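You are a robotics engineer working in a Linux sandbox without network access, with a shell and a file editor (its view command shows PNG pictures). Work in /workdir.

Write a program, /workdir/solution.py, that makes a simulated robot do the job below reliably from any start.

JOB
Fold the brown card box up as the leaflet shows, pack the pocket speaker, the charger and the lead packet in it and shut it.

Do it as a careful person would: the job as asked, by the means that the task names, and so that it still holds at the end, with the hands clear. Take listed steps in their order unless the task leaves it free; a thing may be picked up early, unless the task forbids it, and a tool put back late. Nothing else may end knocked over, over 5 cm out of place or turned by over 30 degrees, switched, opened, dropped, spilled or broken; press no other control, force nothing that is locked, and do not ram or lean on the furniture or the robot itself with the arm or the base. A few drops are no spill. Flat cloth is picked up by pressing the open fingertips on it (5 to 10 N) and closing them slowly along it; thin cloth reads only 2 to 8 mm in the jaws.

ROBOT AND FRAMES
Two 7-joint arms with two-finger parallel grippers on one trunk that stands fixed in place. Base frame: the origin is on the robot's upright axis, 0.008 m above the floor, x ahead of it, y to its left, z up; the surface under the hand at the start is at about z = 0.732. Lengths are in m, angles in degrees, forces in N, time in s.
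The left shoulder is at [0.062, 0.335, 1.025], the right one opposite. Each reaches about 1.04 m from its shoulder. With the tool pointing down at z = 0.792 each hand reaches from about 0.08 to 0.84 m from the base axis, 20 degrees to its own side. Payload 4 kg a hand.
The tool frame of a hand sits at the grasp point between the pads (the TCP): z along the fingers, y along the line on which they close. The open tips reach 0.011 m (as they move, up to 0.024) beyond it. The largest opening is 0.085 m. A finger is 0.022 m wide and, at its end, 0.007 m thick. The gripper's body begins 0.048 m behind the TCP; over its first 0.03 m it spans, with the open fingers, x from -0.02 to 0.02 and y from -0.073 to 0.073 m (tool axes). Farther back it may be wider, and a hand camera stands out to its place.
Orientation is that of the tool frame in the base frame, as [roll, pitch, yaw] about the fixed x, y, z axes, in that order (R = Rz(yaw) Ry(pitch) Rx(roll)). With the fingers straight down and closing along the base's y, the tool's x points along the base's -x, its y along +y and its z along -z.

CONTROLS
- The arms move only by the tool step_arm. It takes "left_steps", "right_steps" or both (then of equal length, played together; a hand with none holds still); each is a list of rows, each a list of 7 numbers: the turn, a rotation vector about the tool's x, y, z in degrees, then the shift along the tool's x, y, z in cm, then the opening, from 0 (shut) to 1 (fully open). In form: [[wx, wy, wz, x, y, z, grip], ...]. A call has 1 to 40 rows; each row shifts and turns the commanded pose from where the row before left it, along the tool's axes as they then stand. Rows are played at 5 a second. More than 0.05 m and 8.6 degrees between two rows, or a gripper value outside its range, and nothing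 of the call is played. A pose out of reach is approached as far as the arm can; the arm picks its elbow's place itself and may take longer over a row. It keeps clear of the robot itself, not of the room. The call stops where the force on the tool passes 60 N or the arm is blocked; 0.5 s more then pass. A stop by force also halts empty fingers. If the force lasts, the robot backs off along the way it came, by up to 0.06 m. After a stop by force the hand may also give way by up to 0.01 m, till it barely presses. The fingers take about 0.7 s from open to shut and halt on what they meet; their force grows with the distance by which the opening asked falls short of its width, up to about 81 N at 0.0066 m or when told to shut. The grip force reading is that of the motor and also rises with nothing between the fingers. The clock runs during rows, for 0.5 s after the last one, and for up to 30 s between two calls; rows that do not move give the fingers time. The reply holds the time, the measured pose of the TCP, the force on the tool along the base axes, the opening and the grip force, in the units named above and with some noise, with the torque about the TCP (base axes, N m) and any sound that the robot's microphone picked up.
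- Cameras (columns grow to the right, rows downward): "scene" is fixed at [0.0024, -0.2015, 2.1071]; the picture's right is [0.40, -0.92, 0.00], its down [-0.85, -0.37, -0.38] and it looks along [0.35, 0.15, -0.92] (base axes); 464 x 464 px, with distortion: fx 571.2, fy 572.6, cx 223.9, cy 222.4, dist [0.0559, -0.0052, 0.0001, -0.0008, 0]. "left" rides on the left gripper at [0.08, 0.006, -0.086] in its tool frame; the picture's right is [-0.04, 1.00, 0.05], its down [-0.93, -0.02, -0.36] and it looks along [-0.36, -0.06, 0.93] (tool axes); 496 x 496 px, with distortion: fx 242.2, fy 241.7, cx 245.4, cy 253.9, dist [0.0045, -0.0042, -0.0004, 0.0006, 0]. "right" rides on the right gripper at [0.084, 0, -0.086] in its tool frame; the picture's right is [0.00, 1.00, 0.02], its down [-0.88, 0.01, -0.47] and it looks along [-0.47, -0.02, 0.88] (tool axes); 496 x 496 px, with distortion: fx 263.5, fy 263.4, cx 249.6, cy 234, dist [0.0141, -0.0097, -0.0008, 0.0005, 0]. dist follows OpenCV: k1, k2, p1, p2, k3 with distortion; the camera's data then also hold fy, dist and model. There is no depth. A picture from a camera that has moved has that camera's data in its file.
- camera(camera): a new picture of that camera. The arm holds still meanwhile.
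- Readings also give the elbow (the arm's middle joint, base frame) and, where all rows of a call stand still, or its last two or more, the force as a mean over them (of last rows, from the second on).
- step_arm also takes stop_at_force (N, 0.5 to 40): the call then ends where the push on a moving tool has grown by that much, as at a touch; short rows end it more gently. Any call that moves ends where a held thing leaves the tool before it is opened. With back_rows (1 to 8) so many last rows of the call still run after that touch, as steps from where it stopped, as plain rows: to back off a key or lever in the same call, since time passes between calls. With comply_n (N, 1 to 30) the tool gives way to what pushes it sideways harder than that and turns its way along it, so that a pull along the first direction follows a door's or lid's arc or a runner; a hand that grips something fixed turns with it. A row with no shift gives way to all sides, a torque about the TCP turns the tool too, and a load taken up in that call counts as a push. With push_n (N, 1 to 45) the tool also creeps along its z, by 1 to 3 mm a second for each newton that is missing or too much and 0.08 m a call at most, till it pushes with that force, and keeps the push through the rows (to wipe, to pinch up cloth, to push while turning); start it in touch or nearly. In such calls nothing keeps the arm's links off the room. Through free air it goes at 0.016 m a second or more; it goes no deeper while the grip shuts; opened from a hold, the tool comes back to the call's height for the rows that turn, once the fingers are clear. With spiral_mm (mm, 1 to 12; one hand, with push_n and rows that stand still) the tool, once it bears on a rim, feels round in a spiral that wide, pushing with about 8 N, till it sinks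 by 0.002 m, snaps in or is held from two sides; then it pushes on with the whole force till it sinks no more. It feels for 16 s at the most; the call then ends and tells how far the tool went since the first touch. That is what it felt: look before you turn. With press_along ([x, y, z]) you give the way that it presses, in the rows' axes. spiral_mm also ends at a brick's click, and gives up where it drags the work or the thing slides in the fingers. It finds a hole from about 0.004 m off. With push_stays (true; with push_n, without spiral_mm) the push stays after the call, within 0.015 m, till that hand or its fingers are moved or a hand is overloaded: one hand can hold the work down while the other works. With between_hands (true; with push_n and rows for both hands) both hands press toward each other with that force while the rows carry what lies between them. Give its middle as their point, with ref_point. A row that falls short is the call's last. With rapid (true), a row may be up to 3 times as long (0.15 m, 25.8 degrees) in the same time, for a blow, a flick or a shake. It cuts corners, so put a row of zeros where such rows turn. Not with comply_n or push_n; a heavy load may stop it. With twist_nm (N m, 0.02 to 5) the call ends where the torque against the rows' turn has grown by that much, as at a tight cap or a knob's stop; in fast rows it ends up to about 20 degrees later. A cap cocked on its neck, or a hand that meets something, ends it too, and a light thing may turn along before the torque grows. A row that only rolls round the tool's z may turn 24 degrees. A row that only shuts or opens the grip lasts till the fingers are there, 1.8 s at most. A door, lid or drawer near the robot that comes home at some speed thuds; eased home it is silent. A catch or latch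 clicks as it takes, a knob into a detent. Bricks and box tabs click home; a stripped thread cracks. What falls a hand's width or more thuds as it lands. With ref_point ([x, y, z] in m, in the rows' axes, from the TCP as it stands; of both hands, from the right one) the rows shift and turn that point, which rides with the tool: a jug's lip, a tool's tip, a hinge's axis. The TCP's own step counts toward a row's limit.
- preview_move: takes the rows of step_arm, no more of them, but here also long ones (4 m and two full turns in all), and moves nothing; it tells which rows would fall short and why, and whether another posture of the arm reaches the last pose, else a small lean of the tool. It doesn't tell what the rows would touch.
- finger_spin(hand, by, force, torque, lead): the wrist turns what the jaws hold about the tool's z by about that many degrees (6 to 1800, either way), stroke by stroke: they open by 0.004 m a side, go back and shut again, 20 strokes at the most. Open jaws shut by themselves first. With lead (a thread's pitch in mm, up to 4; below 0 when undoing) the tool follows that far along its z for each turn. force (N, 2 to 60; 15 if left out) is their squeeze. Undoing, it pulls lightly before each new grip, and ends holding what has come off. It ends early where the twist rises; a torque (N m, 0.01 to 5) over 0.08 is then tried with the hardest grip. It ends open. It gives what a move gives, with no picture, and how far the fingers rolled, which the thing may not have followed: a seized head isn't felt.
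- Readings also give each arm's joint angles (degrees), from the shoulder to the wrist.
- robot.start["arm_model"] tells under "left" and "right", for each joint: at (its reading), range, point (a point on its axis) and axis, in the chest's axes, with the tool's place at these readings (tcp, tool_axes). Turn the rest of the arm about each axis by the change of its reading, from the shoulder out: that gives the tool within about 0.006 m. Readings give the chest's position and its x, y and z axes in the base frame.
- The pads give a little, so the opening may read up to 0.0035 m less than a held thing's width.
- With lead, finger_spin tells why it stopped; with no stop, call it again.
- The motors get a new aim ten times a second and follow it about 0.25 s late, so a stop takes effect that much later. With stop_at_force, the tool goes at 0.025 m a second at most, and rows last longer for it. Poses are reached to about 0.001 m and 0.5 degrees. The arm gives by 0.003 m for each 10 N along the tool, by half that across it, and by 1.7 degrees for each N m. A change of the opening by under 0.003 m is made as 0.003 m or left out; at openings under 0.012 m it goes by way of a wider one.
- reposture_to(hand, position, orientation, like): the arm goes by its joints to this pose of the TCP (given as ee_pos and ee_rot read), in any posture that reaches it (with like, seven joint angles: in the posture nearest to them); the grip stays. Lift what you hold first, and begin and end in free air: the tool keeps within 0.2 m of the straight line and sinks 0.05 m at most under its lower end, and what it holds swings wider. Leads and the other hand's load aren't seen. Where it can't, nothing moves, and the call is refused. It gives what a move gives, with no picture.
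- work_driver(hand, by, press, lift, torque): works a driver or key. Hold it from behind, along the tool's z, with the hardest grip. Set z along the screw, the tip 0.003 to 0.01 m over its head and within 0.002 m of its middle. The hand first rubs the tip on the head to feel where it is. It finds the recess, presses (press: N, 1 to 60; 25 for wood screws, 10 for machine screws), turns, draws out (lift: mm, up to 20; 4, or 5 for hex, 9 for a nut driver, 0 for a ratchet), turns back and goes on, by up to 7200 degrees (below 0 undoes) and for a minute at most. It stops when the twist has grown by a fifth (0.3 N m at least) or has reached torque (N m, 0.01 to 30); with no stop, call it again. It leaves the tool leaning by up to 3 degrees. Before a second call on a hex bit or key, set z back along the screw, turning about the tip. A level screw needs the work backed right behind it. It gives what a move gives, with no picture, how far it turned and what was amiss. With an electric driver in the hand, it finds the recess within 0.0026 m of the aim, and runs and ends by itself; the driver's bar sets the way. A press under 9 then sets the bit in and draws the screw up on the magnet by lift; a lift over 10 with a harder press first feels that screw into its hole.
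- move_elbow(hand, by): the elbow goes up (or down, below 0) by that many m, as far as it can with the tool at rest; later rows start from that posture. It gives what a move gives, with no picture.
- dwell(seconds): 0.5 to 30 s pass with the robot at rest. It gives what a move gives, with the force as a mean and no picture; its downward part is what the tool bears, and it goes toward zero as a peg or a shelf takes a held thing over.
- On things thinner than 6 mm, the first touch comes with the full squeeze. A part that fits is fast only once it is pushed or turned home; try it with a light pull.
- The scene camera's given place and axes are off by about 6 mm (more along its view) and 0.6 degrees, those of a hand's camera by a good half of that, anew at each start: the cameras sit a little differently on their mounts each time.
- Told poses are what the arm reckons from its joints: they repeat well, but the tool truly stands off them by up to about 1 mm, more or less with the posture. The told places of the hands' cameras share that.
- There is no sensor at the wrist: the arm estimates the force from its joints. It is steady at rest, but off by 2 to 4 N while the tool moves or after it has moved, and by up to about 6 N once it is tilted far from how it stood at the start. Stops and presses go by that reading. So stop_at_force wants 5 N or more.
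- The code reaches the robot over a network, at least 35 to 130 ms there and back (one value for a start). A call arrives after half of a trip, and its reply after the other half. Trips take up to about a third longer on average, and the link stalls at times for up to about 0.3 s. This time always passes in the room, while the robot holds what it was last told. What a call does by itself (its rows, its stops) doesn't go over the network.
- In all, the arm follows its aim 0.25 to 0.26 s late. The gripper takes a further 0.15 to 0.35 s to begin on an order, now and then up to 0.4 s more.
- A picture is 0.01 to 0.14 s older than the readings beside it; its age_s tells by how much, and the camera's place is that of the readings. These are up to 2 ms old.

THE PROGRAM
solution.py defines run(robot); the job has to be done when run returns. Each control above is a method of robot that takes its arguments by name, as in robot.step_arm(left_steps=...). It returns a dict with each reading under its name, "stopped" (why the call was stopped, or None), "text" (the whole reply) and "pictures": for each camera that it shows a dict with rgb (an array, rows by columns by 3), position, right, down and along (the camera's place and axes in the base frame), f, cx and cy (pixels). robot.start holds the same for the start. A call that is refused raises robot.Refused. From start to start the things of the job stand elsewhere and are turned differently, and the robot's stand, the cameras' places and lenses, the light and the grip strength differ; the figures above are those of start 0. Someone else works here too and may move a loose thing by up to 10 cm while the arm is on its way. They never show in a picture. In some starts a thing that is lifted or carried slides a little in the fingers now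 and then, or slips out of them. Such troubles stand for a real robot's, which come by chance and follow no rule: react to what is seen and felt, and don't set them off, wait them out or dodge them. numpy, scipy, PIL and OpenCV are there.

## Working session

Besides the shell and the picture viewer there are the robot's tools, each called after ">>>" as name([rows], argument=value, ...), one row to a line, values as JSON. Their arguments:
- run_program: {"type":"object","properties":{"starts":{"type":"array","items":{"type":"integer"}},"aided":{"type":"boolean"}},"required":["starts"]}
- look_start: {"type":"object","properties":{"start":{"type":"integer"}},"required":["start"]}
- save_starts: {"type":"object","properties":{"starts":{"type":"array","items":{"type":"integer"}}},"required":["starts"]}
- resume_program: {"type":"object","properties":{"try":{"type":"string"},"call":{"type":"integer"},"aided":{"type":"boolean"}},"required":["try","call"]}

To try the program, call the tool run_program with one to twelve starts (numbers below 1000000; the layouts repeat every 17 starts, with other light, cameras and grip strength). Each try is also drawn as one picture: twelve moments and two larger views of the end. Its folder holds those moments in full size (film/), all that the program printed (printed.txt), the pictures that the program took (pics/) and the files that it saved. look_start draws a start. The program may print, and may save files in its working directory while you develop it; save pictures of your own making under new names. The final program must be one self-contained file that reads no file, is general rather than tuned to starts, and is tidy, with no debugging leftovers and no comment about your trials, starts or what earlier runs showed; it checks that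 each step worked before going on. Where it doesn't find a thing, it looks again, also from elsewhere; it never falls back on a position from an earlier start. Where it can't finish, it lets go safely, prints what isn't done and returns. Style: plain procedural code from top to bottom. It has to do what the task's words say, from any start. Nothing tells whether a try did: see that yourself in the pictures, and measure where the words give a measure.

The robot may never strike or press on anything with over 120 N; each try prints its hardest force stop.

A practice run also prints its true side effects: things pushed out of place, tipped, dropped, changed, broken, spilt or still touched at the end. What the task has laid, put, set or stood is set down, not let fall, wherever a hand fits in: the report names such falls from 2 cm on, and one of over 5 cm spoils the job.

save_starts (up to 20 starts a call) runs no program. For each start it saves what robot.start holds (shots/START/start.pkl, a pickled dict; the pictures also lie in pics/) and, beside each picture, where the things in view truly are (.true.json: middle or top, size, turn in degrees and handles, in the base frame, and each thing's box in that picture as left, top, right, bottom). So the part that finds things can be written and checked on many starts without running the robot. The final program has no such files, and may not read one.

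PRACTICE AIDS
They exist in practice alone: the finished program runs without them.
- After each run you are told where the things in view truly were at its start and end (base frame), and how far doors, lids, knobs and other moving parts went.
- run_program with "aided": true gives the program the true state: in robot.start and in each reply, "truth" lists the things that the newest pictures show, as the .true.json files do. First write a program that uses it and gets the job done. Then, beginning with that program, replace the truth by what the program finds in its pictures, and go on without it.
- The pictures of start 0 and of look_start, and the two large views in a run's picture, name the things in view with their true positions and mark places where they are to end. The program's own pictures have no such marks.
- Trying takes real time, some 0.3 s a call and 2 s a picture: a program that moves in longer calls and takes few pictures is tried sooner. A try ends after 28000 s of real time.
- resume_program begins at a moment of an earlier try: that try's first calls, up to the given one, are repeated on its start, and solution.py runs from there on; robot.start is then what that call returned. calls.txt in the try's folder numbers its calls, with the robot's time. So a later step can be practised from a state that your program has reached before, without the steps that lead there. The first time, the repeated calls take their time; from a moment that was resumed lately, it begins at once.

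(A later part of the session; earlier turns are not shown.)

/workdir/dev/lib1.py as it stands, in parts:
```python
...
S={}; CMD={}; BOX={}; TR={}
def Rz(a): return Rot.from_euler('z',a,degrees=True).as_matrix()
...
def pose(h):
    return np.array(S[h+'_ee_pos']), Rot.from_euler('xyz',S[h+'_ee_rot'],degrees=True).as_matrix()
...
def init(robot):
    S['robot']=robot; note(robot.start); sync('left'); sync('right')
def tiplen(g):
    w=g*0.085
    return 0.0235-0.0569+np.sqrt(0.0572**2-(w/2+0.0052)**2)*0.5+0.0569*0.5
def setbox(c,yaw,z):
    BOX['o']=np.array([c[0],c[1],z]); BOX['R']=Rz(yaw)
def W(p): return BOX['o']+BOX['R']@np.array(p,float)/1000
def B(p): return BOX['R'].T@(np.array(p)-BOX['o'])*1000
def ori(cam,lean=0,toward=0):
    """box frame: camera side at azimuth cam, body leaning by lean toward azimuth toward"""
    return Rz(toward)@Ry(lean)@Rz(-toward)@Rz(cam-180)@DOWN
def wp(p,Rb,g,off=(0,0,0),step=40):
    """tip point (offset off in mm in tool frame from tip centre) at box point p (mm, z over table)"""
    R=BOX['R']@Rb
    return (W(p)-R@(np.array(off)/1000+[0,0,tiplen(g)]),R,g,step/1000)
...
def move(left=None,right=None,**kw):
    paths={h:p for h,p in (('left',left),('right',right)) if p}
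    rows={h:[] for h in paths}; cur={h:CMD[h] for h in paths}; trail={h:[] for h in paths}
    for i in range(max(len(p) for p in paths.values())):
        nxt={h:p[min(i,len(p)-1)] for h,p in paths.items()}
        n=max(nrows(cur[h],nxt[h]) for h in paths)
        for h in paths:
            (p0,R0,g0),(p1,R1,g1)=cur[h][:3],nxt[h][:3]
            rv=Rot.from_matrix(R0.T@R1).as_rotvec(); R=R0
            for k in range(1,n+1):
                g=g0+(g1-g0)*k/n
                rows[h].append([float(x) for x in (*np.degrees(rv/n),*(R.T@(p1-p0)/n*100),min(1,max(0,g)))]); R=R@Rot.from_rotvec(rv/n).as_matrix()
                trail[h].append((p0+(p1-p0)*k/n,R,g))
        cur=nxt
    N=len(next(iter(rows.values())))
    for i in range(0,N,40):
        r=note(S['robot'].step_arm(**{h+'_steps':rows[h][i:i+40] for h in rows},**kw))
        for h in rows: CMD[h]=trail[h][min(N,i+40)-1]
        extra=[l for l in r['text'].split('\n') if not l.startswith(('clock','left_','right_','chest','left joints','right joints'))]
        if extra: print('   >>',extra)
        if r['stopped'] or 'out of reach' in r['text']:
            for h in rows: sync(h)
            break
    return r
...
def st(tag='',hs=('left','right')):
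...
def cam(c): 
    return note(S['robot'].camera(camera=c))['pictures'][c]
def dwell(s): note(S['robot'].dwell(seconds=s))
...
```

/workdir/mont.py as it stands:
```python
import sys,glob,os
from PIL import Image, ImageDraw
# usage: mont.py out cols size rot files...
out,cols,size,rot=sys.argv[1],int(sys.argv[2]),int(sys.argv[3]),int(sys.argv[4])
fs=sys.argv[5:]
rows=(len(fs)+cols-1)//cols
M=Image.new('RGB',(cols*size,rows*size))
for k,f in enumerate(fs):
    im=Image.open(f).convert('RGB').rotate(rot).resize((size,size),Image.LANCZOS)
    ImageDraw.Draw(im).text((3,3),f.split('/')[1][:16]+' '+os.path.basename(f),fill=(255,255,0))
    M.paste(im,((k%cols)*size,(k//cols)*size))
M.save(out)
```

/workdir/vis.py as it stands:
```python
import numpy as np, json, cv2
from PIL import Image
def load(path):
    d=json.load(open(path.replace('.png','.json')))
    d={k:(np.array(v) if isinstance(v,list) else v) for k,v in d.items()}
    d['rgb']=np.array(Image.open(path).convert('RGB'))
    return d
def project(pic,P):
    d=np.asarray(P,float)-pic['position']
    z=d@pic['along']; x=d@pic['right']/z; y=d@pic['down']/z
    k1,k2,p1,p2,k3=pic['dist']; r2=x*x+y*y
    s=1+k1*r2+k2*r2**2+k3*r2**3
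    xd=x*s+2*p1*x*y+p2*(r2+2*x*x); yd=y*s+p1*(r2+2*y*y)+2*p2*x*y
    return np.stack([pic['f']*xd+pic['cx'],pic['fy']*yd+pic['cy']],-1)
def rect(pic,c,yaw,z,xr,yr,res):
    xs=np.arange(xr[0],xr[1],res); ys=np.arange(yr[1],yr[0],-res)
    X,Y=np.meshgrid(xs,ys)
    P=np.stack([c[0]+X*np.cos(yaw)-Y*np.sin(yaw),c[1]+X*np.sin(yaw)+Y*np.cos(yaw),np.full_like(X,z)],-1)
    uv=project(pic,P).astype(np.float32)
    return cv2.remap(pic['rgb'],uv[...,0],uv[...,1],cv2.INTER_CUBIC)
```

View /workdir/tmp/a.png

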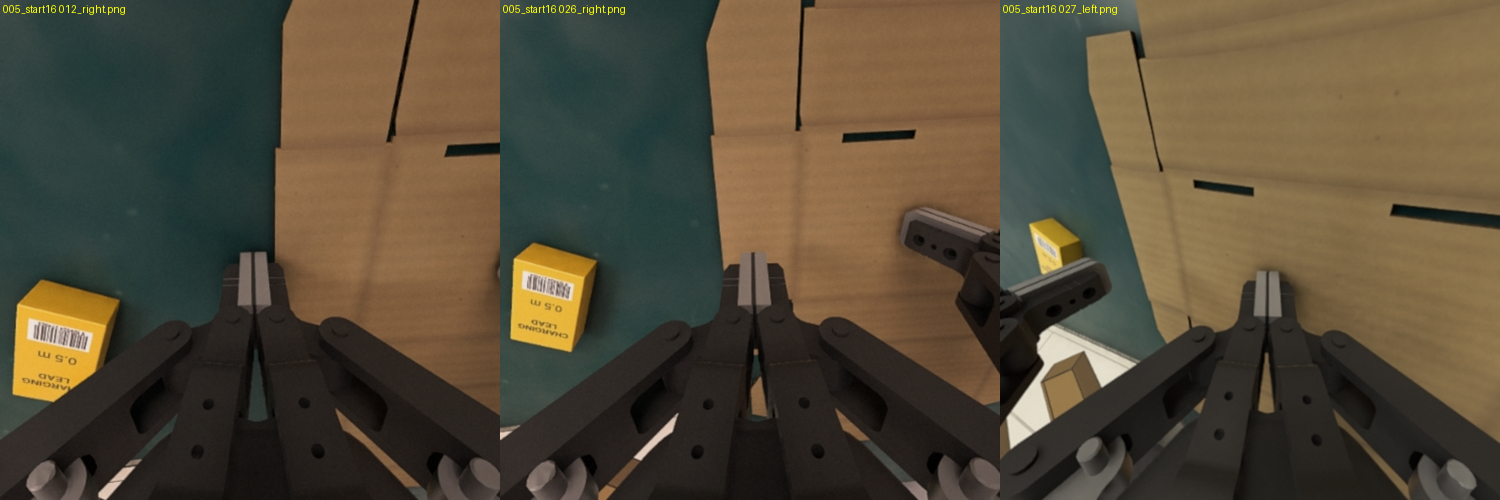

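```bash
cd /workdir && python3 - <<'EOF'
s=open('dev/lib1.py').read()
s=s.replace("        if extra: print('   >>',extra)","        extra=[l for l in extra if 'as much as was asked' not in l]\n        if extra: print('   >>',extra)")
open('dev/lib1.py','w').write(s)
EOF
cat dev/lib1.py > solution.py; cat >> solution.py <<'EOF'
def run(robot):
    init(robot)
    setbox((0.505,0.0293),-89.4,0.7366)
    RL=ori(-90,25,180)
    RR=ori(-90,5,0)   # tool y = box -x
    O=(0,7,0)
    move(left=[wp((0,0,120),RL,0)],right=[wp((140,0,120),RR,0,O)])
    move(left=[wp((20,0,15),RL,0)],right=[wp((140,0,15),RR,0,O)])
    move(left=[wp((20,0,-3),RL,0,step=4)]); st('press')
    z=1.3
    move(right=[wp((135,0,z),RR,0,O,step=4)]); st('135')
    cam('right')
    move(right=[wp((127.5,0,z),RR,0,O,step=2)]); st('in',['right'])
    def arc(a,r,R=RR,d=0,step=3):
        a=np.radians(a)
        return wp((86.5+r*np.cos(a)+d*np.sin(a),0,z+r*np.sin(a)-d*np.cos(a)),R,0,O,step=step)
    for a,r in ((5,41),(10,41),(20,41),(30,41),(40,41),(50,40),(60,38)):
        move(right=[arc(a,r)]); st('a'+str(a),['right'])
    cam('left')
    last=60
    for a in (70,90,105,120,135):
        move(right=[arc(b,36,d=1.5,step=8) for b in np.arange(last,a+1,5)]); st('a'+str(a),['right'])
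        last=a-50
        move(right=[arc(b,36,d=1.5,step=8) for b in np.arange(a,last-1,-10)]); st('  rel',['right'])
        dwell(5); st('  5s',[])
    dwell(30); st('  30s',[])
    dwell(30); st('  30s',[])
    cam('right'); cam('left'); st()
    print(' '*3000)
EOF
```

```text
(no output)
```

>>> run_program(starts=[16], aided=true)

```text
start 16: the program ran to its end; ended at 131 s after 33 calls; force stops 0; side effects: speaker box is still touched; picture: runs/006_start16/film.png
truly, at the start (base frame, m): brown card box middle [0.505, 0.029, 0.738], turned -89.0 degrees; pocket speaker middle [0.451, 0.19, 0.747], turned -172.0 degrees; brown card box inside top [0.507, 0.029, 0.74], turned -89.0 degrees; charger middle [0.567, 0.191, 0.747], turned 15.0 degrees; lead packet middle [0.544, -0.208, 0.745], turned -114.0 degrees; brown card box right side middle [0.506, -0.08, 0.738], turned to 0.0 degrees (shut 90.0, open 0.0); brown card box right back ear middle [0.585, -0.079, 0.738], turned to 0.0 degrees (shut 90.0, open 0.0); brown card box right front ear middle [0.424, -0.08, 0.738], turned to -0.0 degrees (shut 90.0, open 0.0); brown card box right lid wing middle [0.662, -0.067, 0.738], turned to 0.0 degrees (shut 90.0, open 0.0); leaflet middle [0.786, -0.306, 0.869], turned -82.0 degrees; brown card box back wall middle [0.584, 0.03, 0.738], turned to -0.0 degrees (shut 90.0, open 0.0); brown card box front wall middle [0.426, 0.029, 0.738], turned to -0.0 degrees (shut 90.0, open 0.0); brown card box left side middle [0.504, 0.139, 0.738], turned to 0.0 degrees (shut 90.0, open 0.0); brown card box left front ear middle [0.422, 0.138, 0.738], turned to -0.0 degrees (shut 90.0, open 0.0); brown card box wall top middle [0.4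, 0.028, 0.738], turned to -0.0 degrees (shut 90.0, open 0.0); brown card box inner wall middle [0.374, 0.028, 0.738], turned to 0.0 degrees (shut 90.0, open 0.0)
truly, at the end (base frame, m): brown card box middle [0.506, 0.029, 0.738], turned -89.0 degrees; pocket speaker middle [0.451, 0.19, 0.747], turned -172.0 degrees; brown card box inside top [0.507, 0.029, 0.74], turned -89.0 degrees; lead packet middle [0.544, -0.208, 0.745], turned -114.0 degrees; brown card box right side middle [0.507, -0.08, 0.738], turned to 0.0 degrees (shut 90.0, open 0.0); brown card box back wall middle [0.585, 0.03, 0.738], turned to 0.0 degrees (shut 90.0, open 0.0); brown card box front wall middle [0.426, 0.028, 0.738], turned to -0.0 degrees (shut 90.0, open 0.0); brown card box right back ear middle [0.585, -0.079, 0.738], turned to 0.0 degrees (shut 90.0, open 0.0); brown card box right front ear middle [0.425, -0.081, 0.738], turned to 0.0 degrees (shut 90.0, open 0.0); brown card box wall top middle [0.4, 0.028, 0.738], turned to -0.0 degrees (shut 90.0, open 0.0); brown card box left side middle [0.504, 0.138, 0.738], turned to 0.0 degrees (shut 90.0, open 0.0); brown card box inner wall middle [0.375, 0.027, 0.738], turned to -0.0 degrees (shut 90.0, open 0.0); brown card box left front ear middle [0.423, 0.137, 0.738], turned to -0.0 degrees (shut 90.0, open 0.0); brown card box lid middle [0.659, 0.03, 0.738], turned to -0.0 degrees (shut 90.0, open 0.0); brown card box right lid wing middle [0.662, -0.068, 0.738], turned to 0.0 degrees (shut 90.0, open 0.0); brown card box left lid wing middle [0.66, 0.129, 0.738], turned to -0.0 degrees (shut 90.0, open 0.0)
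truly, parts that move: brown card box right side turns from 90 (shut) to 0 (open) degrees: 0 at the start, 0 to 0 on the way, 0 at the end; brown card box right back ear turns from 90 (shut) to 0 (open) degrees: 0 at the start, 0 to 0 on the way, 0 at the end; brown card box right front ear turns from 90 (shut) to 0 (open) degrees: -0 at the start, -0 to -0 on the way, 0 at the end; brown card box right lid wing turns from 90 (shut) to 0 (open) degrees: 0 at the start, 0 to 0 on the way, 0 at the end; brown card box back wall turns from 90 (shut) to 0 (open) degrees: -0 at the start, -0 to -0 on the way, 0 at the end; brown card box front wall turns from 90 (shut) to 0 (open) degrees: -0 at the start, -0 to -0 on the way, -0 at the end; brown card box left side turns from 90 (shut) to 0 (open) degrees: 0 at the start, 0 to 0 on the way, 0 at the end; brown card box left front ear turns from 90 (shut) to 0 (open) degrees: -0 at the start, -0 to -0 on the way, -0 at the end
```

```bash
cd /workdir && P=$(ls -d runs/* | tail -1); cat $P/printed.txt | sed 's/LS.*box/box/' | cut -c1-250; python3 mont.py tmp/a.png 4 400 0 $P/pics/00[1-9]*.png $P/pics/0[1-9]*.png
```

```text
   5.3 press          l:[20.3  0.1  4.2] e[-0.2 -0.1 -7.2] F[-3.5 -2.9 12.9] w0.0 r:[146.9  -0.7  14. ] e[0.1 0.7 0.4] F[-1.8  1.1  0.7] w0.0 | RS0 box[ 0. -0.  1.] -89.0 t0
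   6.8 135            l:[20.3  0.1  4.1] e[-0.2 -0.1 -7.1] F[-3.3 -2.9 13.2] w0.0 r:[142.5  -0.1   0.6] e[-0.5  0.1  0.1] F[-0.7 -0.1  1.4] w0.0 | RS0 box[ 0. -0.  1.] -89.0 t0
   8.3 in             r:[135.2  -0.    2.3] e[-0.7  0.  -1.6] F[0.1 0.1 2.9] w0.0 | RS-0 box[ 0. -0.  1.] -89.0 t0
   9.3 a5             r:[134.6  -0.3   4.3] e[-0.2  0.3  0. ] F[-0.4  1.3  1.4] w0.0 | RS-0 box[ 0. -0.  1.] -89.0 t0
  10.4 a10            r:[134.2  -0.    7.6] e[-0.3  0.   0.3] F[-1.   0.3  0.7] w0.0 | RS-0 box[ 0. -0.  1.] -89.0 t0
  11.6 a20            r:[132.9   0.1  14.2] e[-0.9 -0.1  0.6] F[-0.2  1.5 -0.5] w0.0 | RS-0 box[ 0. -0.  1.] -89.0 t0
  12.8 a30            r:[130.1  -0.2  21.1] e[-1.1  0.3  0.1] F[-1.2 -0.2 -0.3] w0.0 | RS0 box[ 0. -0.  1.] -89.0 t0
  14.0 a40            r:[125.3  -0.1  26.9] e[-0.4  0.1  0.2] F[-0.1 -0.3  0.7] w0.0 | RS0 box[ 0. -0.  1.] -89.0 t0
  15.3 a50            r:[120.1  -0.1  31.3] e[-0.9  0.1  0.1] F[0.  0.6 0.8] w0.0 | RS0 box[ 0. -0.  1.] -89.0 t0
  16.5 a60            r:[112.7   0.1  33.3] e[-0.2 -0.1  0.3] F[-0.3 -0.5 -0.5] w0.0 | RS0 box[ 0. -0.  1.] -89.0 t0
  17.9 a70            r:[107.5  -0.   34.1] e[-0.3  0.  -0.1] F[0.4 1.6 0.1] w0.0 | RS0 box[ 0. -0.  1.] -89.0 t0
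  19.7   rel          r:[128.3  -0.6  11.2] e[-0.4  0.6  0.4] F[-1.7 -0.7  2.4] w0.0 | RS0 box[ 0. -0.  1.] -89.0 t0
  25.3   5s           | RS0 box[ 0. -0.  1.] -89.0 t0
  28.9 a90            r:[95.  -0.2 36.4] e[0.  0.2 0.3] F[-1.   0.3  0.5] w0.0 | RS0 box[ 0. -0.  1.] -89.0 t0
  30.8   rel          r:[122.8  -0.1  22.5] e[-0.7  0.1  0.2] F[0.1 0.2 1.7] w0.0 | RS0 box[ 0. -0.  1.] -89.0 t0
  36.4   5s           | RS0 box[ 0. -0.  1.] -89.0 t0
  39.8 a105           r:[86.1  0.1 35.6] e[-0.4 -0.1  0.3] F[-0.4  0.4  0.8] w0.0 | RS0 box[ 0. -0.  1.] -89.0 t0
  41.6   rel          r:[116.   -0.6  29.2] e[-0.7  0.6  0.2] F[-1.1  0.7  1.8] w0.0 | RS0 box[ 0. -0.  1.] -89.0 t0
  47.3   5s           | RS0 box[ 0. -0.  1.] -89.0 t0
  50.7 a120           r:[80.   0.8 34.4] e[-3.4 -0.7 -1.7] F[ 4.1 -1.3  3.5] w0.0 | RS0 box[ 0. -0.  1.] -89.0 t0
  52.5   rel          r:[108.1   0.1  34.3] e[-0.9 -0.  -0.3] F[-0.3  0.4  0.3] w0.0 | RS0 box[ 0. -0.  1.] -89.0 t0
  58.1   5s           | RS0 box[ 0. -0.  1.] -89.0 t0
  61.6 a135           r:[75.7  1.2 33.2] e[-7.4 -1.1 -6. ] F[13.8 -3.5 14.2] w0.0 | RS0 box[ 0. -0.  1.] -89.0 t0
  63.4   rel          r:[98.7 -0.  36.5] e[-0.5  0.1 -0. ] F[-1.1  1.3  0. ] w0.0 | RS0 box[ 0. -0.  1.] -89.0 t0
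  69.0   5s           | RS0 box[ 0. -0.  1.] -89.0 t0
  99.6   30s          | RS0 box[0. 1. 1.] -89.0 t0
 130.3   30s          | RS0 box[0. 1. 1.] -89.0 t0
 130.3                l:[21.5  1.1  4. ] e[-1.4 -1.1 -7. ] F[-2.1 -1.6 13.2] w0.0 r:[98.4 -0.1 36.3] e[-0.2  0.1  0.2] F[-1.1  1.3  0.1] w0.0 | RS0 box[0. 1. 1.] -89.0 t0
                                                                                                                                                                                                                                                          
```

View /workdir/tmp/a.png

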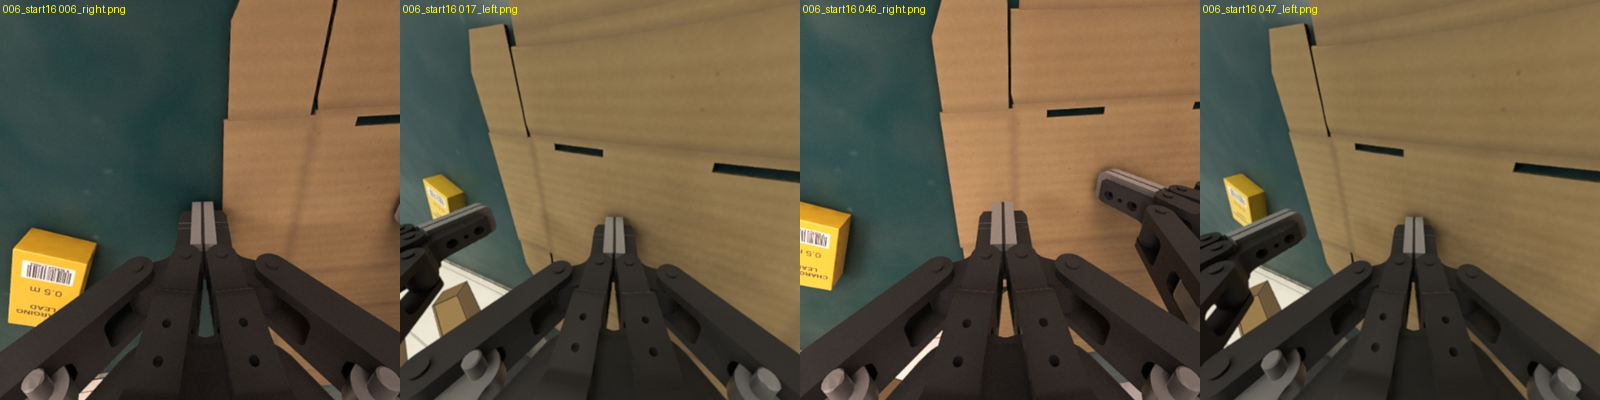

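```bash
cd /workdir && python3 - <<'EOF'
s=open('dev/lib1.py').read()
s=s.replace("return 0.0235-0.0569+np.sqrt(0.0572**2-(w/2+0.0052)**2)*0.5+0.0569*0.5","return 0.0106-0.044+np.sqrt(0.0575**2-(w/2-0.0057)**2)")
open('dev/lib1.py','w').write(s)
EOF
cat dev/lib1.py > solution.py; cat >> solution.py <<'EOF'
def run(robot):
    init(robot)
    setbox((0.505,0.0293),-89.4,0.7366)
    X,Y=200,-110
    for g,off,sets in ((0,(0,0,0),[(0,0),(10,0),(20,0),(30,0),(45,0),(10,90),(20,90),(30,90),(20,-90)]),(0.5,(0,-21.25,0),[(0,0),(10,0),(20,0),(35,0)]),(1,(0,-42.5,0),[(0,0),(10,0),(20,0),(35,0),(45,0)])):
        for lean,tw in sets:
            R=ori(-90,lean,tw)
            move(right=[wp((X,Y,25),R,g,off)]*1); 
            move(right=[wp((X,Y,13),R,g,off)]*4); 
            move(right=[wp((X,Y,-5),R,g,off,step=0.7)],stop_at_force=5)
            p,Rm=pose('right')
            print(g,lean,tw,B(p+Rm@(np.array(off)/1000+[0,0,tiplen(g)])).round(2),S['right_force'],S['right_grip_width'])
            move(right=[wp((X,Y,25),R,g,off)])
    move(right=[wp((X,Y,200),ori(-90),1)])
    move(left=[wp((-30,-50,330),ori(-90,25,90),1)],right=[wp((-100,-80,130),ori(-90,90,0),1)])
    for g in (1,0):
        for a in (0,45,90):
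            move(right=[(W((-90,-80,130)),BOX['R']@ori(-90,90,0)@Rz(a),g,0.04)]*5)
            cam('left'); print('POSE',S['right_ee_pos'],S['right_ee_rot'],S['right_grip_width'])
    print(' '*3000)
EOF
```

```text
(no output)
```

>>> run_program(starts=[16])

```text
start 16: the program ran to its end; ended at 166 s after 86 calls; force stops 0; side effects: none; picture: runs/007_start16/film.png
truly, at the start (base frame, m): brown card box middle [0.505, 0.029, 0.738], turned -89.0 degrees; pocket speaker middle [0.451, 0.19, 0.747], turned -172.0 degrees; brown card box inside top [0.507, 0.029, 0.74], turned -89.0 degrees; charger middle [0.567, 0.191, 0.747], turned 15.0 degrees; lead packet middle [0.544, -0.208, 0.745], turned -114.0 degrees; brown card box right side middle [0.506, -0.08, 0.738], turned to 0.0 degrees (shut 90.0, open 0.0); brown card box right back ear middle [0.585, -0.079, 0.738], turned to 0.0 degrees (shut 90.0, open 0.0); brown card box right front ear middle [0.424, -0.08, 0.738], turned to -0.0 degrees (shut 90.0, open 0.0); brown card box right lid wing middle [0.662, -0.067, 0.738], turned to 0.0 degrees (shut 90.0, open 0.0); leaflet middle [0.786, -0.306, 0.869], turned -82.0 degrees; brown card box back wall middle [0.584, 0.03, 0.738], turned to -0.0 degrees (shut 90.0, open 0.0); brown card box front wall middle [0.426, 0.029, 0.738], turned to -0.0 degrees (shut 90.0, open 0.0); brown card box left side middle [0.504, 0.139, 0.738], turned to 0.0 degrees (shut 90.0, open 0.0); brown card box left front ear middle [0.422, 0.138, 0.738], turned to -0.0 degrees (shut 90.0, open 0.0); brown card box wall top middle [0.4, 0.028, 0.738], turned to -0.0 degrees (shut 90.0, open 0.0); brown card box inner wall middle [0.374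, 0.028, 0.738], turned to 0.0 degrees (shut 90.0, open 0.0)
truly, at the end (base frame, m): brown card box middle [0.505, 0.029, 0.738], turned -89.0 degrees; pocket speaker middle [0.451, 0.19, 0.747], turned -172.0 degrees; brown card box inside top [0.507, 0.029, 0.74], turned -89.0 degrees; charger middle [0.567, 0.191, 0.747], turned 15.0 degrees; lead packet middle [0.544, -0.208, 0.745], turned -114.0 degrees; brown card box left front ear middle [0.422, 0.138, 0.738], turned to 0.0 degrees (shut 90.0, open 0.0); brown card box left side middle [0.504, 0.139, 0.738], turned to -0.0 degrees (shut 90.0, open 0.0); brown card box front wall middle [0.426, 0.029, 0.738], turned to -0.0 degrees (shut 90.0, open 0.0); brown card box wall top middle [0.4, 0.028, 0.738], turned to 0.0 degrees (shut 90.0, open 0.0); brown card box inner wall middle [0.374, 0.028, 0.738], turned to 0.0 degrees (shut 90.0, open 0.0); brown card box left back ear middle [0.583, 0.139, 0.738], turned to -0.0 degrees (shut 90.0, open 0.0); brown card box back wall middle [0.584, 0.03, 0.738], turned to -0.0 degrees (shut 90.0, open 0.0); brown card box right front ear middle [0.424, -0.08, 0.738], turned to -0.0 degrees (shut 90.0, open 0.0); brown card box right side middle [0.506, -0.08, 0.738], turned to -0.0 degrees (shut 90.0, open 0.0); brown card box left lid wing middle [0.66, 0.129, 0.738], turned to 0.0 degrees (shut 90.0, open 0.0); brown card box lid middle [0.658, 0.031, 0.738], turned to 0.0 degrees (shut 90.0, open 0.0)
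truly, parts that move: brown card box right side turns from 90 (shut) to 0 (open) degrees: 0 at the start, 0 to 0 on the way, -0 at the end; brown card box right back ear turns from 90 (shut) to 0 (open) degrees: 0 at the start, 0 to 0 on the way, 0 at the end; brown card box right front ear turns from 90 (shut) to 0 (open) degrees: -0 at the start, -0 to -0 on the way, -0 at the end; brown card box right lid wing turns from 90 (shut) to 0 (open) degrees: 0 at the start, 0 to 0 on the way, 0 at the end; brown card box back wall turns from 90 (shut) to 0 (open) degrees: -0 at the start, -0 to -0 on the way, -0 at the end; brown card box front wall turns from 90 (shut) to 0 (open) degrees: -0 at the start, -0 to -0 on the way, -0 at the end; brown card box left side turns from 90 (shut) to 0 (open) degrees: 0 at the start, 0 to 0 on the way, -0 at the end; brown card box left front ear turns from 90 (shut) to 0 (open) degrees: -0 at the start, -0 to -0 on the way, 0 at the end
```

```bash
cd /workdir && P=$(ls -d runs/* | tail -1); cat $P/printed.txt | sed 's/LS.*box/box/' | cut -c1-250; python3 mont.py tmp/a.png 3 500 0 $P/pics/0[1-9]*.png $P/pics/[1-9]*.png
```

```text
0 0 0 [ 200.3  -109.56   -0.32] [0.0, 0.8, 1.6] 0.0
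0 10 0 [ 199.42 -110.22    0.55] [0.8, 1.1, 1.4] 0.0
0 20 0 [ 199.71 -110.2     1.22] [-0.4, 1.6, 0.7] 0.0
0 30 0 [ 199.26 -109.42    2.07] [-0.1, 0.8, 0.2] 0.0
0 45 0 [ 199.94 -110.62    3.53] [0.1, 0.2, 0.1] 0.0
0 10 90 [ 199.47 -109.85    1.87] [0.8, 0.0, 1.9] 0.0
0 20 90 [ 200.21 -110.63    3.78] [0.7, 0.3, 1.9] 0.0
0 30 90 [ 200.48 -110.19    5.62] [1.4, 0.7, 1.8] 0.0
0 20 -90 [ 198.94 -109.85    3.82] [-0.4, 1.6, 1.8] 0.0
0.5 0 0 [ 199.95 -109.56   -0.12] [0.0, 0.2, 2.6] 0.0429
0.5 10 0 [ 199.65 -110.74    0.75] [1.0, 1.2, 2.9] 0.0429
0.5 20 0 [ 199.68 -109.      1.68] [1.1, 1.4, 1.6] 0.0429
0.5 35 0 [ 200.52 -109.99    2.43] [-0.7, 0.3, 2.9] 0.0432
1 0 0 [ 198.82 -110.42    1.7 ] [1.5, 0.4, 2.0] 0.0853
1 10 0 [ 200.09 -109.7     0.76] [-0.3, 1.2, 1.2] 0.0853
1 20 0 [ 199.07 -110.34    1.44] [0.2, 0.2, 1.3] 0.0853
1 35 0 [ 200.46 -109.82    2.34] [1.5, 2.2, 1.2] 0.0855
1 45 0 [ 201.22 -109.92    1.3 ] [0.1, 0.3, 2.2] 0.0861
POSE [0.4235, 0.1193, 0.8684] [89.4, -0.2, -179.2] 0.0853
POSE [0.4239, 0.1188, 0.8683] [89.2, -45.0, -178.9] 0.0853
POSE [0.4234, 0.119, 0.8683] [-10.2, -89.6, -79.2] 0.0853
POSE [0.4238, 0.1195, 0.8684] [89.6, 0.0, -179.5] 0.0
POSE [0.424, 0.1191, 0.8681] [89.0, -44.9, -178.7] 0.0
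POSE [0.424, 0.1192, 0.8687] [-4.1, -89.6, -85.3] 0.0
                                                                                                                                                                                                                                                          
```

View /workdir/tmp/a.png

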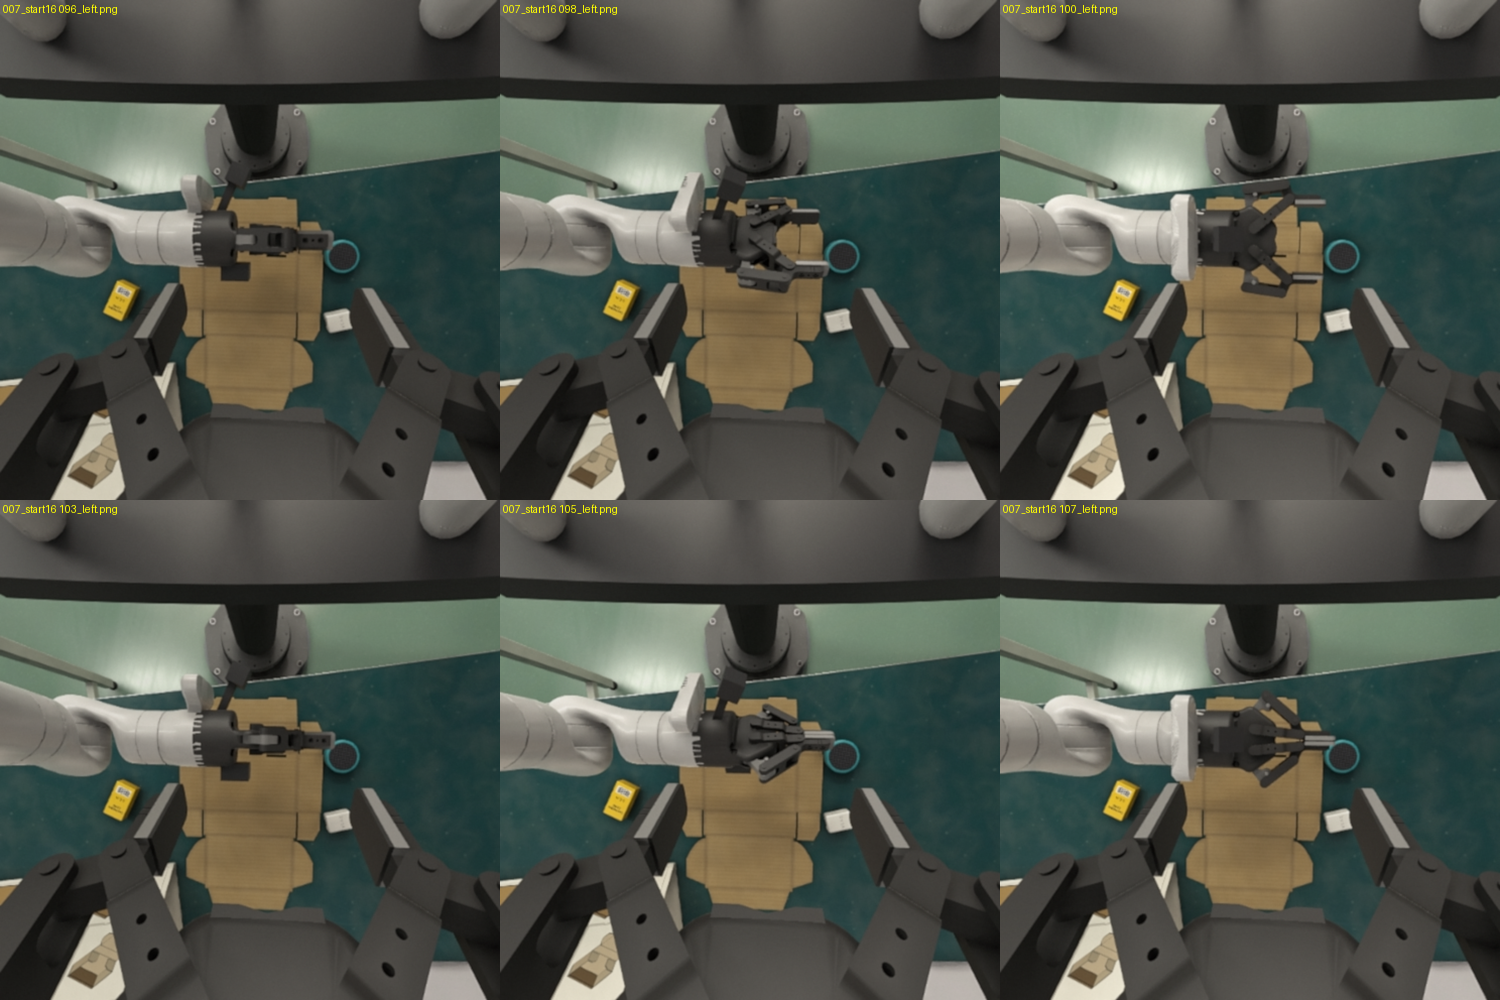

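```bash
cd /workdir && python3 -c "
from vis import *
from scipy.spatial.transform import Rotation as Rot
D={'096':([0.4235, 0.1193, 0.8684],[89.4, -0.2, -179.2],0),'100':([0.4234, 0.119, 0.8683],[-10.2, -89.6, -79.2],1),'103':([0.4238, 0.1195, 0.8684],[89.6, 0.0, -179.5],0),'107':([0.424, 0.1192, 0.8687],[-4.1, -89.6, -85.3],1)}
ims=[]
for n,(p,e,ax) in D.items():
    pic=load(f'runs/007_start16/pics/{n}_left.png'); R=Rot.from_euler('xyz',e,degrees=True).as_matrix()
    Z,U=np.meshgrid(np.arange(-380,40,0.5),np.arange(120,-100,-0.5))
    P=np.array(p)+(Z[...,None]*R[:,2]+U[...,None]*R[:,ax])/1000
    uv=project(pic,P).astype(np.float32); im=cv2.remap(pic['rgb'],uv[...,0],uv[...,1],cv2.INTER_CUBIC)
    im=(255*(im/255)**0.7).astype(np.uint8)
    for z in range(-360,40,20):
        x=int((z+380)*2); im[::6,x]=(255,0,0) if z else (255,255,0); cv2.putText(im,str(z),(x-12,10),0,0.3,(255,255,255))
    for u in range(-80,120,20):
        y=int((120-u)*2); im[y,::6]=(255,0,0) if u else (255,255,0); cv2.putText(im,str(u),(0,y),0,0.3,(255,255,255))
    ims.append(im)
Image.fromarray(np.vstack([np.hstack(ims[:2]),np.hstack(ims[2:])])).save('tmp/a.png')
"; python3 -c "
import pickle,numpy as np
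from scipy.spatial.transform import Rotation as Rot
np.set_printoptions(suppress=True,linewidth=200)
for i in range(17):
    d=pickle.load(open(f'/workdir/shots/{i}/start.pkl','rb'))
    s=str(i)
    for h in('left','right'):
        R=Rot.from_euler('xyz',d[h+'_ee_rot'],degrees=True).as_matrix(); p=d['pictures'][h]
        s+=f' {(R.T@(p[\"position\"]-d[h+\"_ee_pos\"])*1000).round()} {(R.T@p[\"along\"]).round(2)} f{p[\"f\"]} {p[\"rgb\"].shape[0]} {np.round(d[h+\"_joint angles\"])}'
    print(s, d['chest position'])
"
```

```text
0 [ 80.   5. -85.] [-0.36 -0.06  0.93] f242.2 496 [  24.   18.   54.   94.  -15.   75. -148.] [ 84.   1. -86.] [-0.47 -0.02  0.88] f263.5 496 [ 48.  21.   2.  78.  -1.  81. 134.] [-0.0001, 0.0002, 1.0248]
1 [ 75.   6. -81.] [-0.36 -0.01  0.93] f298.0 496 [-38.  31. -75.  86.  30.  86. 143.] [ 78.  -4. -82.] [-0.4  -0.04  0.91] f241.6 496 [-14.  32. -49.  87.  25.  72. 142.] [-0.0002, -0.0001, 1.025]
2 [ 82.  -1. -83.] [-0.41 -0.02  0.91] f282.3 496 [-31.  27. -79.  89.  26.  86. 132.] [ 76.   6. -79.] [-0.48 -0.01  0.88] f276.5 496 [-24.  34. -64.  84.  30.  81. 139.] [0.0, -0.0002, 1.0248]
3 [ 77.  -1. -83.] [-0.49 -0.01  0.87] f268.6 496 [  -4.   30.   42.   74.  -19.   83. -136.] [ 81.  -5. -84.] [-0.48 -0.01  0.88] f276.6 496 [ 45.  18.   1.  79.  -0.  82. 136.] [0.0, -0.0001, 1.0249]
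4 [ 76.   5. -78.] [-0.46 -0.06  0.89] f275.5 496 [  4.  33. -32.  76.  18.  76. 143.] [ 86.   3. -85.] [-0.47 -0.04  0.88] f288.9 496 [-31.  30. -68.  82.  28.  86. 144.] [0.0, -0.0001, 1.0248]
5 [ 80.  -2. -81.] [-0.49 -0.03  0.87] f301.5 496 [ -5.  32. -40.  81.  21.  74. 143.] [ 76.  -2. -81.] [-0.45 -0.05  0.89] f267.0 496 [-41.  41. -86.  93.  42.  85. 132.] [-0.0, 0.0001, 1.0246]
6 [ 80.  -2. -84.] [-0.42  0.02  0.91] f293.6 496 [  -9.   19.   30.   97.  -10.   67. -138.] [ 78.  -2. -79.] [-0.43 -0.03  0.9 ] f310.5 496 [ 47.  26.  -4.  80.   2.  74. 129.] [0.0, 0.0002, 1.0248]
7 [ 83.  -4. -85.] [-0.4   0.03  0.92] f283.9 496 [   5.   36.   48.   74.  -26.   81. -139.] [ 85.   1. -85.] [-0.36 -0.06  0.93] f284.2 496 [-44.  44. -81.  89.  44.  84. 141.] [-0.0001, -0.0003, 1.0249]
8 [ 77.  -4. -79.] [-0.46  0.04  0.89] f290.9 496 [-40.  32. -76.  90.  32.  83. 142.] [ 76.   3. -81.] [-0.48  0.03  0.88] f234.8 496 [ -6.  19. -43.  87.  13.  79. 143.] [-0.0001, -0.0, 1.0249]
9 [ 83.   3. -85.] [-0.36 -0.02  0.93] f245.5 496 [-29.  37. -77.  82.  36.  89. 135.] [ 75.  -5. -81.] [-0.36  0.01  0.93] f260.8 496 [  6.  34. -35.  71.  19.  80. 141.] [-0.0002, -0.0, 1.0247]
10 [ 75.  -6. -81.] [-0.46 -0.02  0.89] f242.5 496 [  21.   21.   39.   79.  -13.   84. -163.] [ 79.   2. -81.] [-0.41 -0.01  0.91] f261.3 496 [ -3.  18. -40.  84.  12.  82. 144.] [0.0001, -0.0, 1.0247]
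11 [ 80.   2. -79.] [-0.46  0.06  0.89] f245.9 496 [  -7.   22.   33.   80.  -12.   82. -140.] [ 82.  -1. -85.] [-0.43 -0.02  0.9 ] f270.0 496 [ 51.  29.  -0.  82.   0.  69. 128.] [0.0, 0.0, 1.0246]
12 [ 81.   0. -86.] [-0.46  0.02  0.89] f238.4 496 [-11.  33. -51.  78.  25.  81. 140.] [ 78.  -4. -82.] [-0.36  0.03  0.93] f258.5 496 [ -2.  19. -39.  85.  12.  80. 142.] [0.0002, 0.0, 1.0248]
13 [ 83.  -3. -80.] [-0.44  0.07  0.89] f299.8 496 [-30.  32. -51.  84.  26.  75. 156.] [ 78.  -1. -80.] [-0.35  0.05  0.93] f248.6 496 [ -2.  32. -39.  80.  20.  75. 143.] [-0.0, 0.0001, 1.0249]
14 [ 78.   4. -86.] [-0.49  0.04  0.87] f271.9 496 [ 20.  23. -19.  75.   7.  83. 141.] [ 77.   1. -83.] [-0.38 -0.07  0.92] f259.5 496 [-37.  31. -75.  84.  30.  88. 143.] [-0.0001, 0.0002, 1.0248]
15 [ 77.  -4. -84.] [-0.39 -0.04  0.92] f275.0 496 [-14.  15. -25.  92.   7.  75. 168.] [ 77.   7. -81.] [-0.39 -0.04  0.92] f275.0 496 [  5.  20. -34.  80.  11.  83. 142.] [0.0002, -0.0001, 1.0247]
16 [ 78.  -2. -82.] [-0.49 -0.05  0.87] f244.8 496 [-39.  32. -76.  87.  31.  85. 142.] [ 78.   2. -81.] [-0.48 -0.03  0.88] f280.6 496 [-11.  32. -47.  84.  24.  75. 142.] [0.0001, -0.0, 1.0249]
```

View /workdir/tmp/a.png

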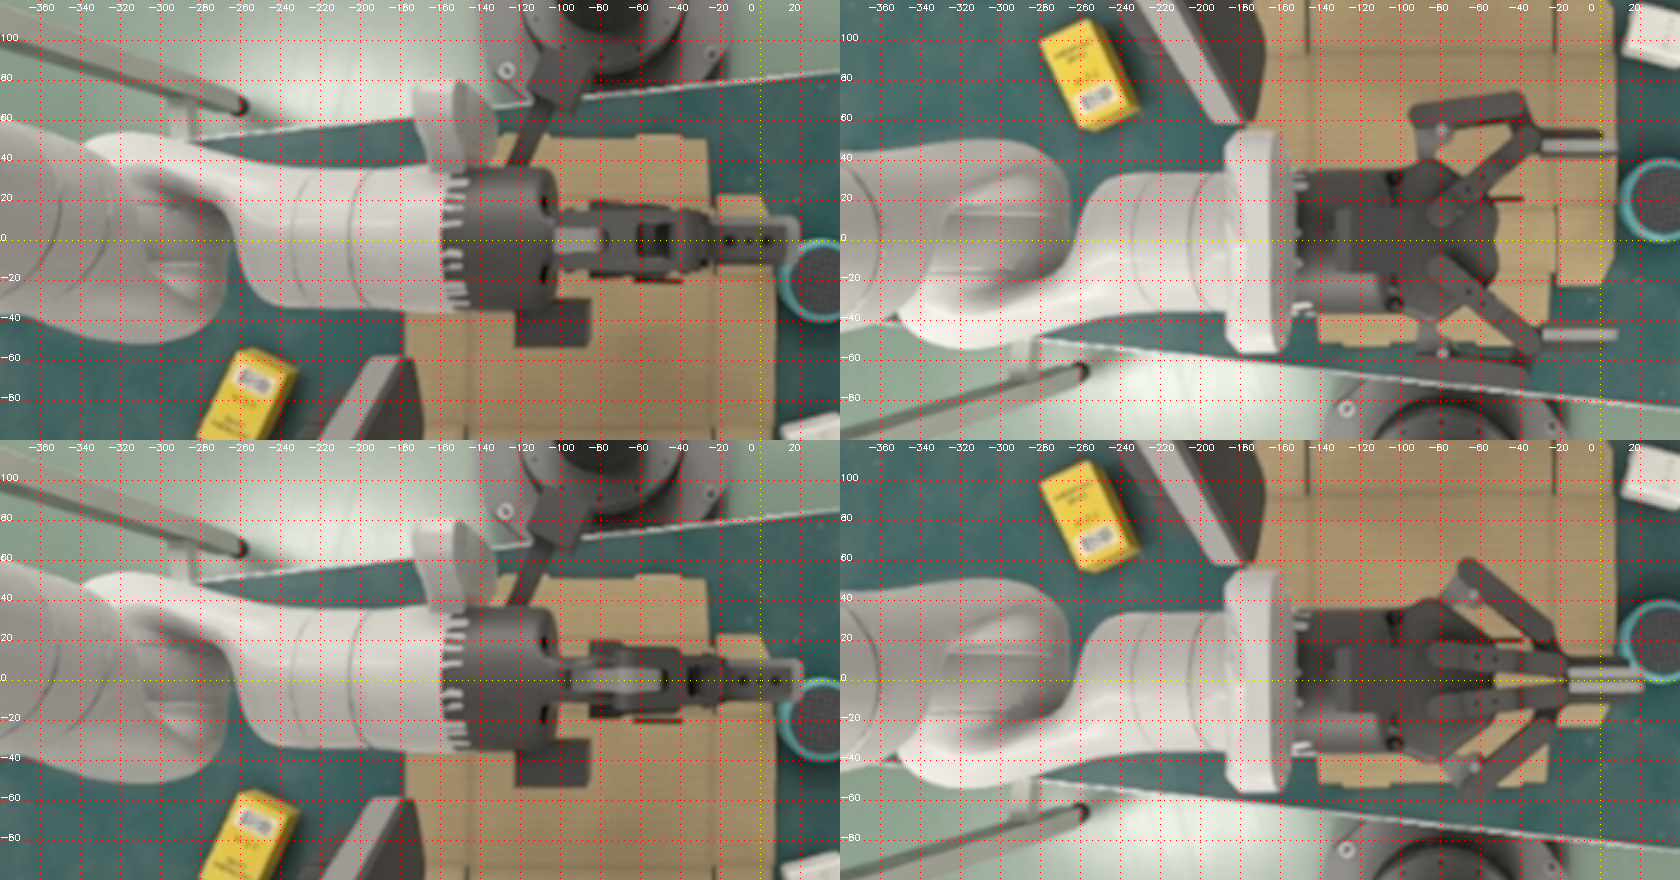

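```bash
cd /workdir && cat dev/lib1.py > solution.py; cat >> solution.py <<'EOF'
def run(robot):
    init(robot)
    setbox((0.505,0.0293),-89.4,0.7364)
    RL=ori(180,25,180)
    RR=ori(0,0,0)
    O=(-11,0,0)
    move(left=[wp((-200,-50,300),ori(0),0),wp((-200,-50,300),ori(90),0)],right=[wp((200,-50,300),ori(180),0),wp((200,-50,300),ori(90),0)])
    move(left=[wp((-20,0,120),RL,0)],right=[wp((140,0,120),RR,0,O)])
    move(left=[wp((0,0,15),RL,0)],right=[wp((140,0,15),RR,0,O)])
    move(left=[wp((0,0,1),RL,0,step=4)]); st('press')
    z=0.5
    move(right=[wp((135,0,z),RR,0,O,step=4)]); st('135')
    cam('right')
    move(right=[wp((128,0,z),RR,0,O,step=2)]); st('in',['right'])
    def arc(a,r,d=0,step=3):
        R=ori(0,min(25,a/3),0)
        a=np.radians(a)
        return wp((86.5+r*np.cos(a)+d*np.sin(a),0,z+r*np.sin(a)-d*np.cos(a)),R,0,O,step=step)
    for a,r in ((5,41.5),(10,41.5),(20,41.5),(30,41),(40,41),(50,40),(60,38)):
        move(right=[arc(a,r)]); st('a'+str(a),['right'])
    last=60
    if TR['right side']['now']<10: return
    for a in (70,90,105,120,135):
        move(right=[arc(b,36,d=1.5,step=8) for b in np.arange(last,a+1,5)]); st('a'+str(a),['right'])
        last=a-60
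        move(right=[arc(b,36,d=1.5,step=8) for b in np.arange(a,last-1,-10)]); st('  rel',['right'])
        dwell(5); st('  5s',[])
    dwell(30); st('  30s',[])
    dwell(30); st('  30s',[])
    cam('right'); cam('left'); st()
    print(' '*3000)
EOF
```

```text
(no output)
```

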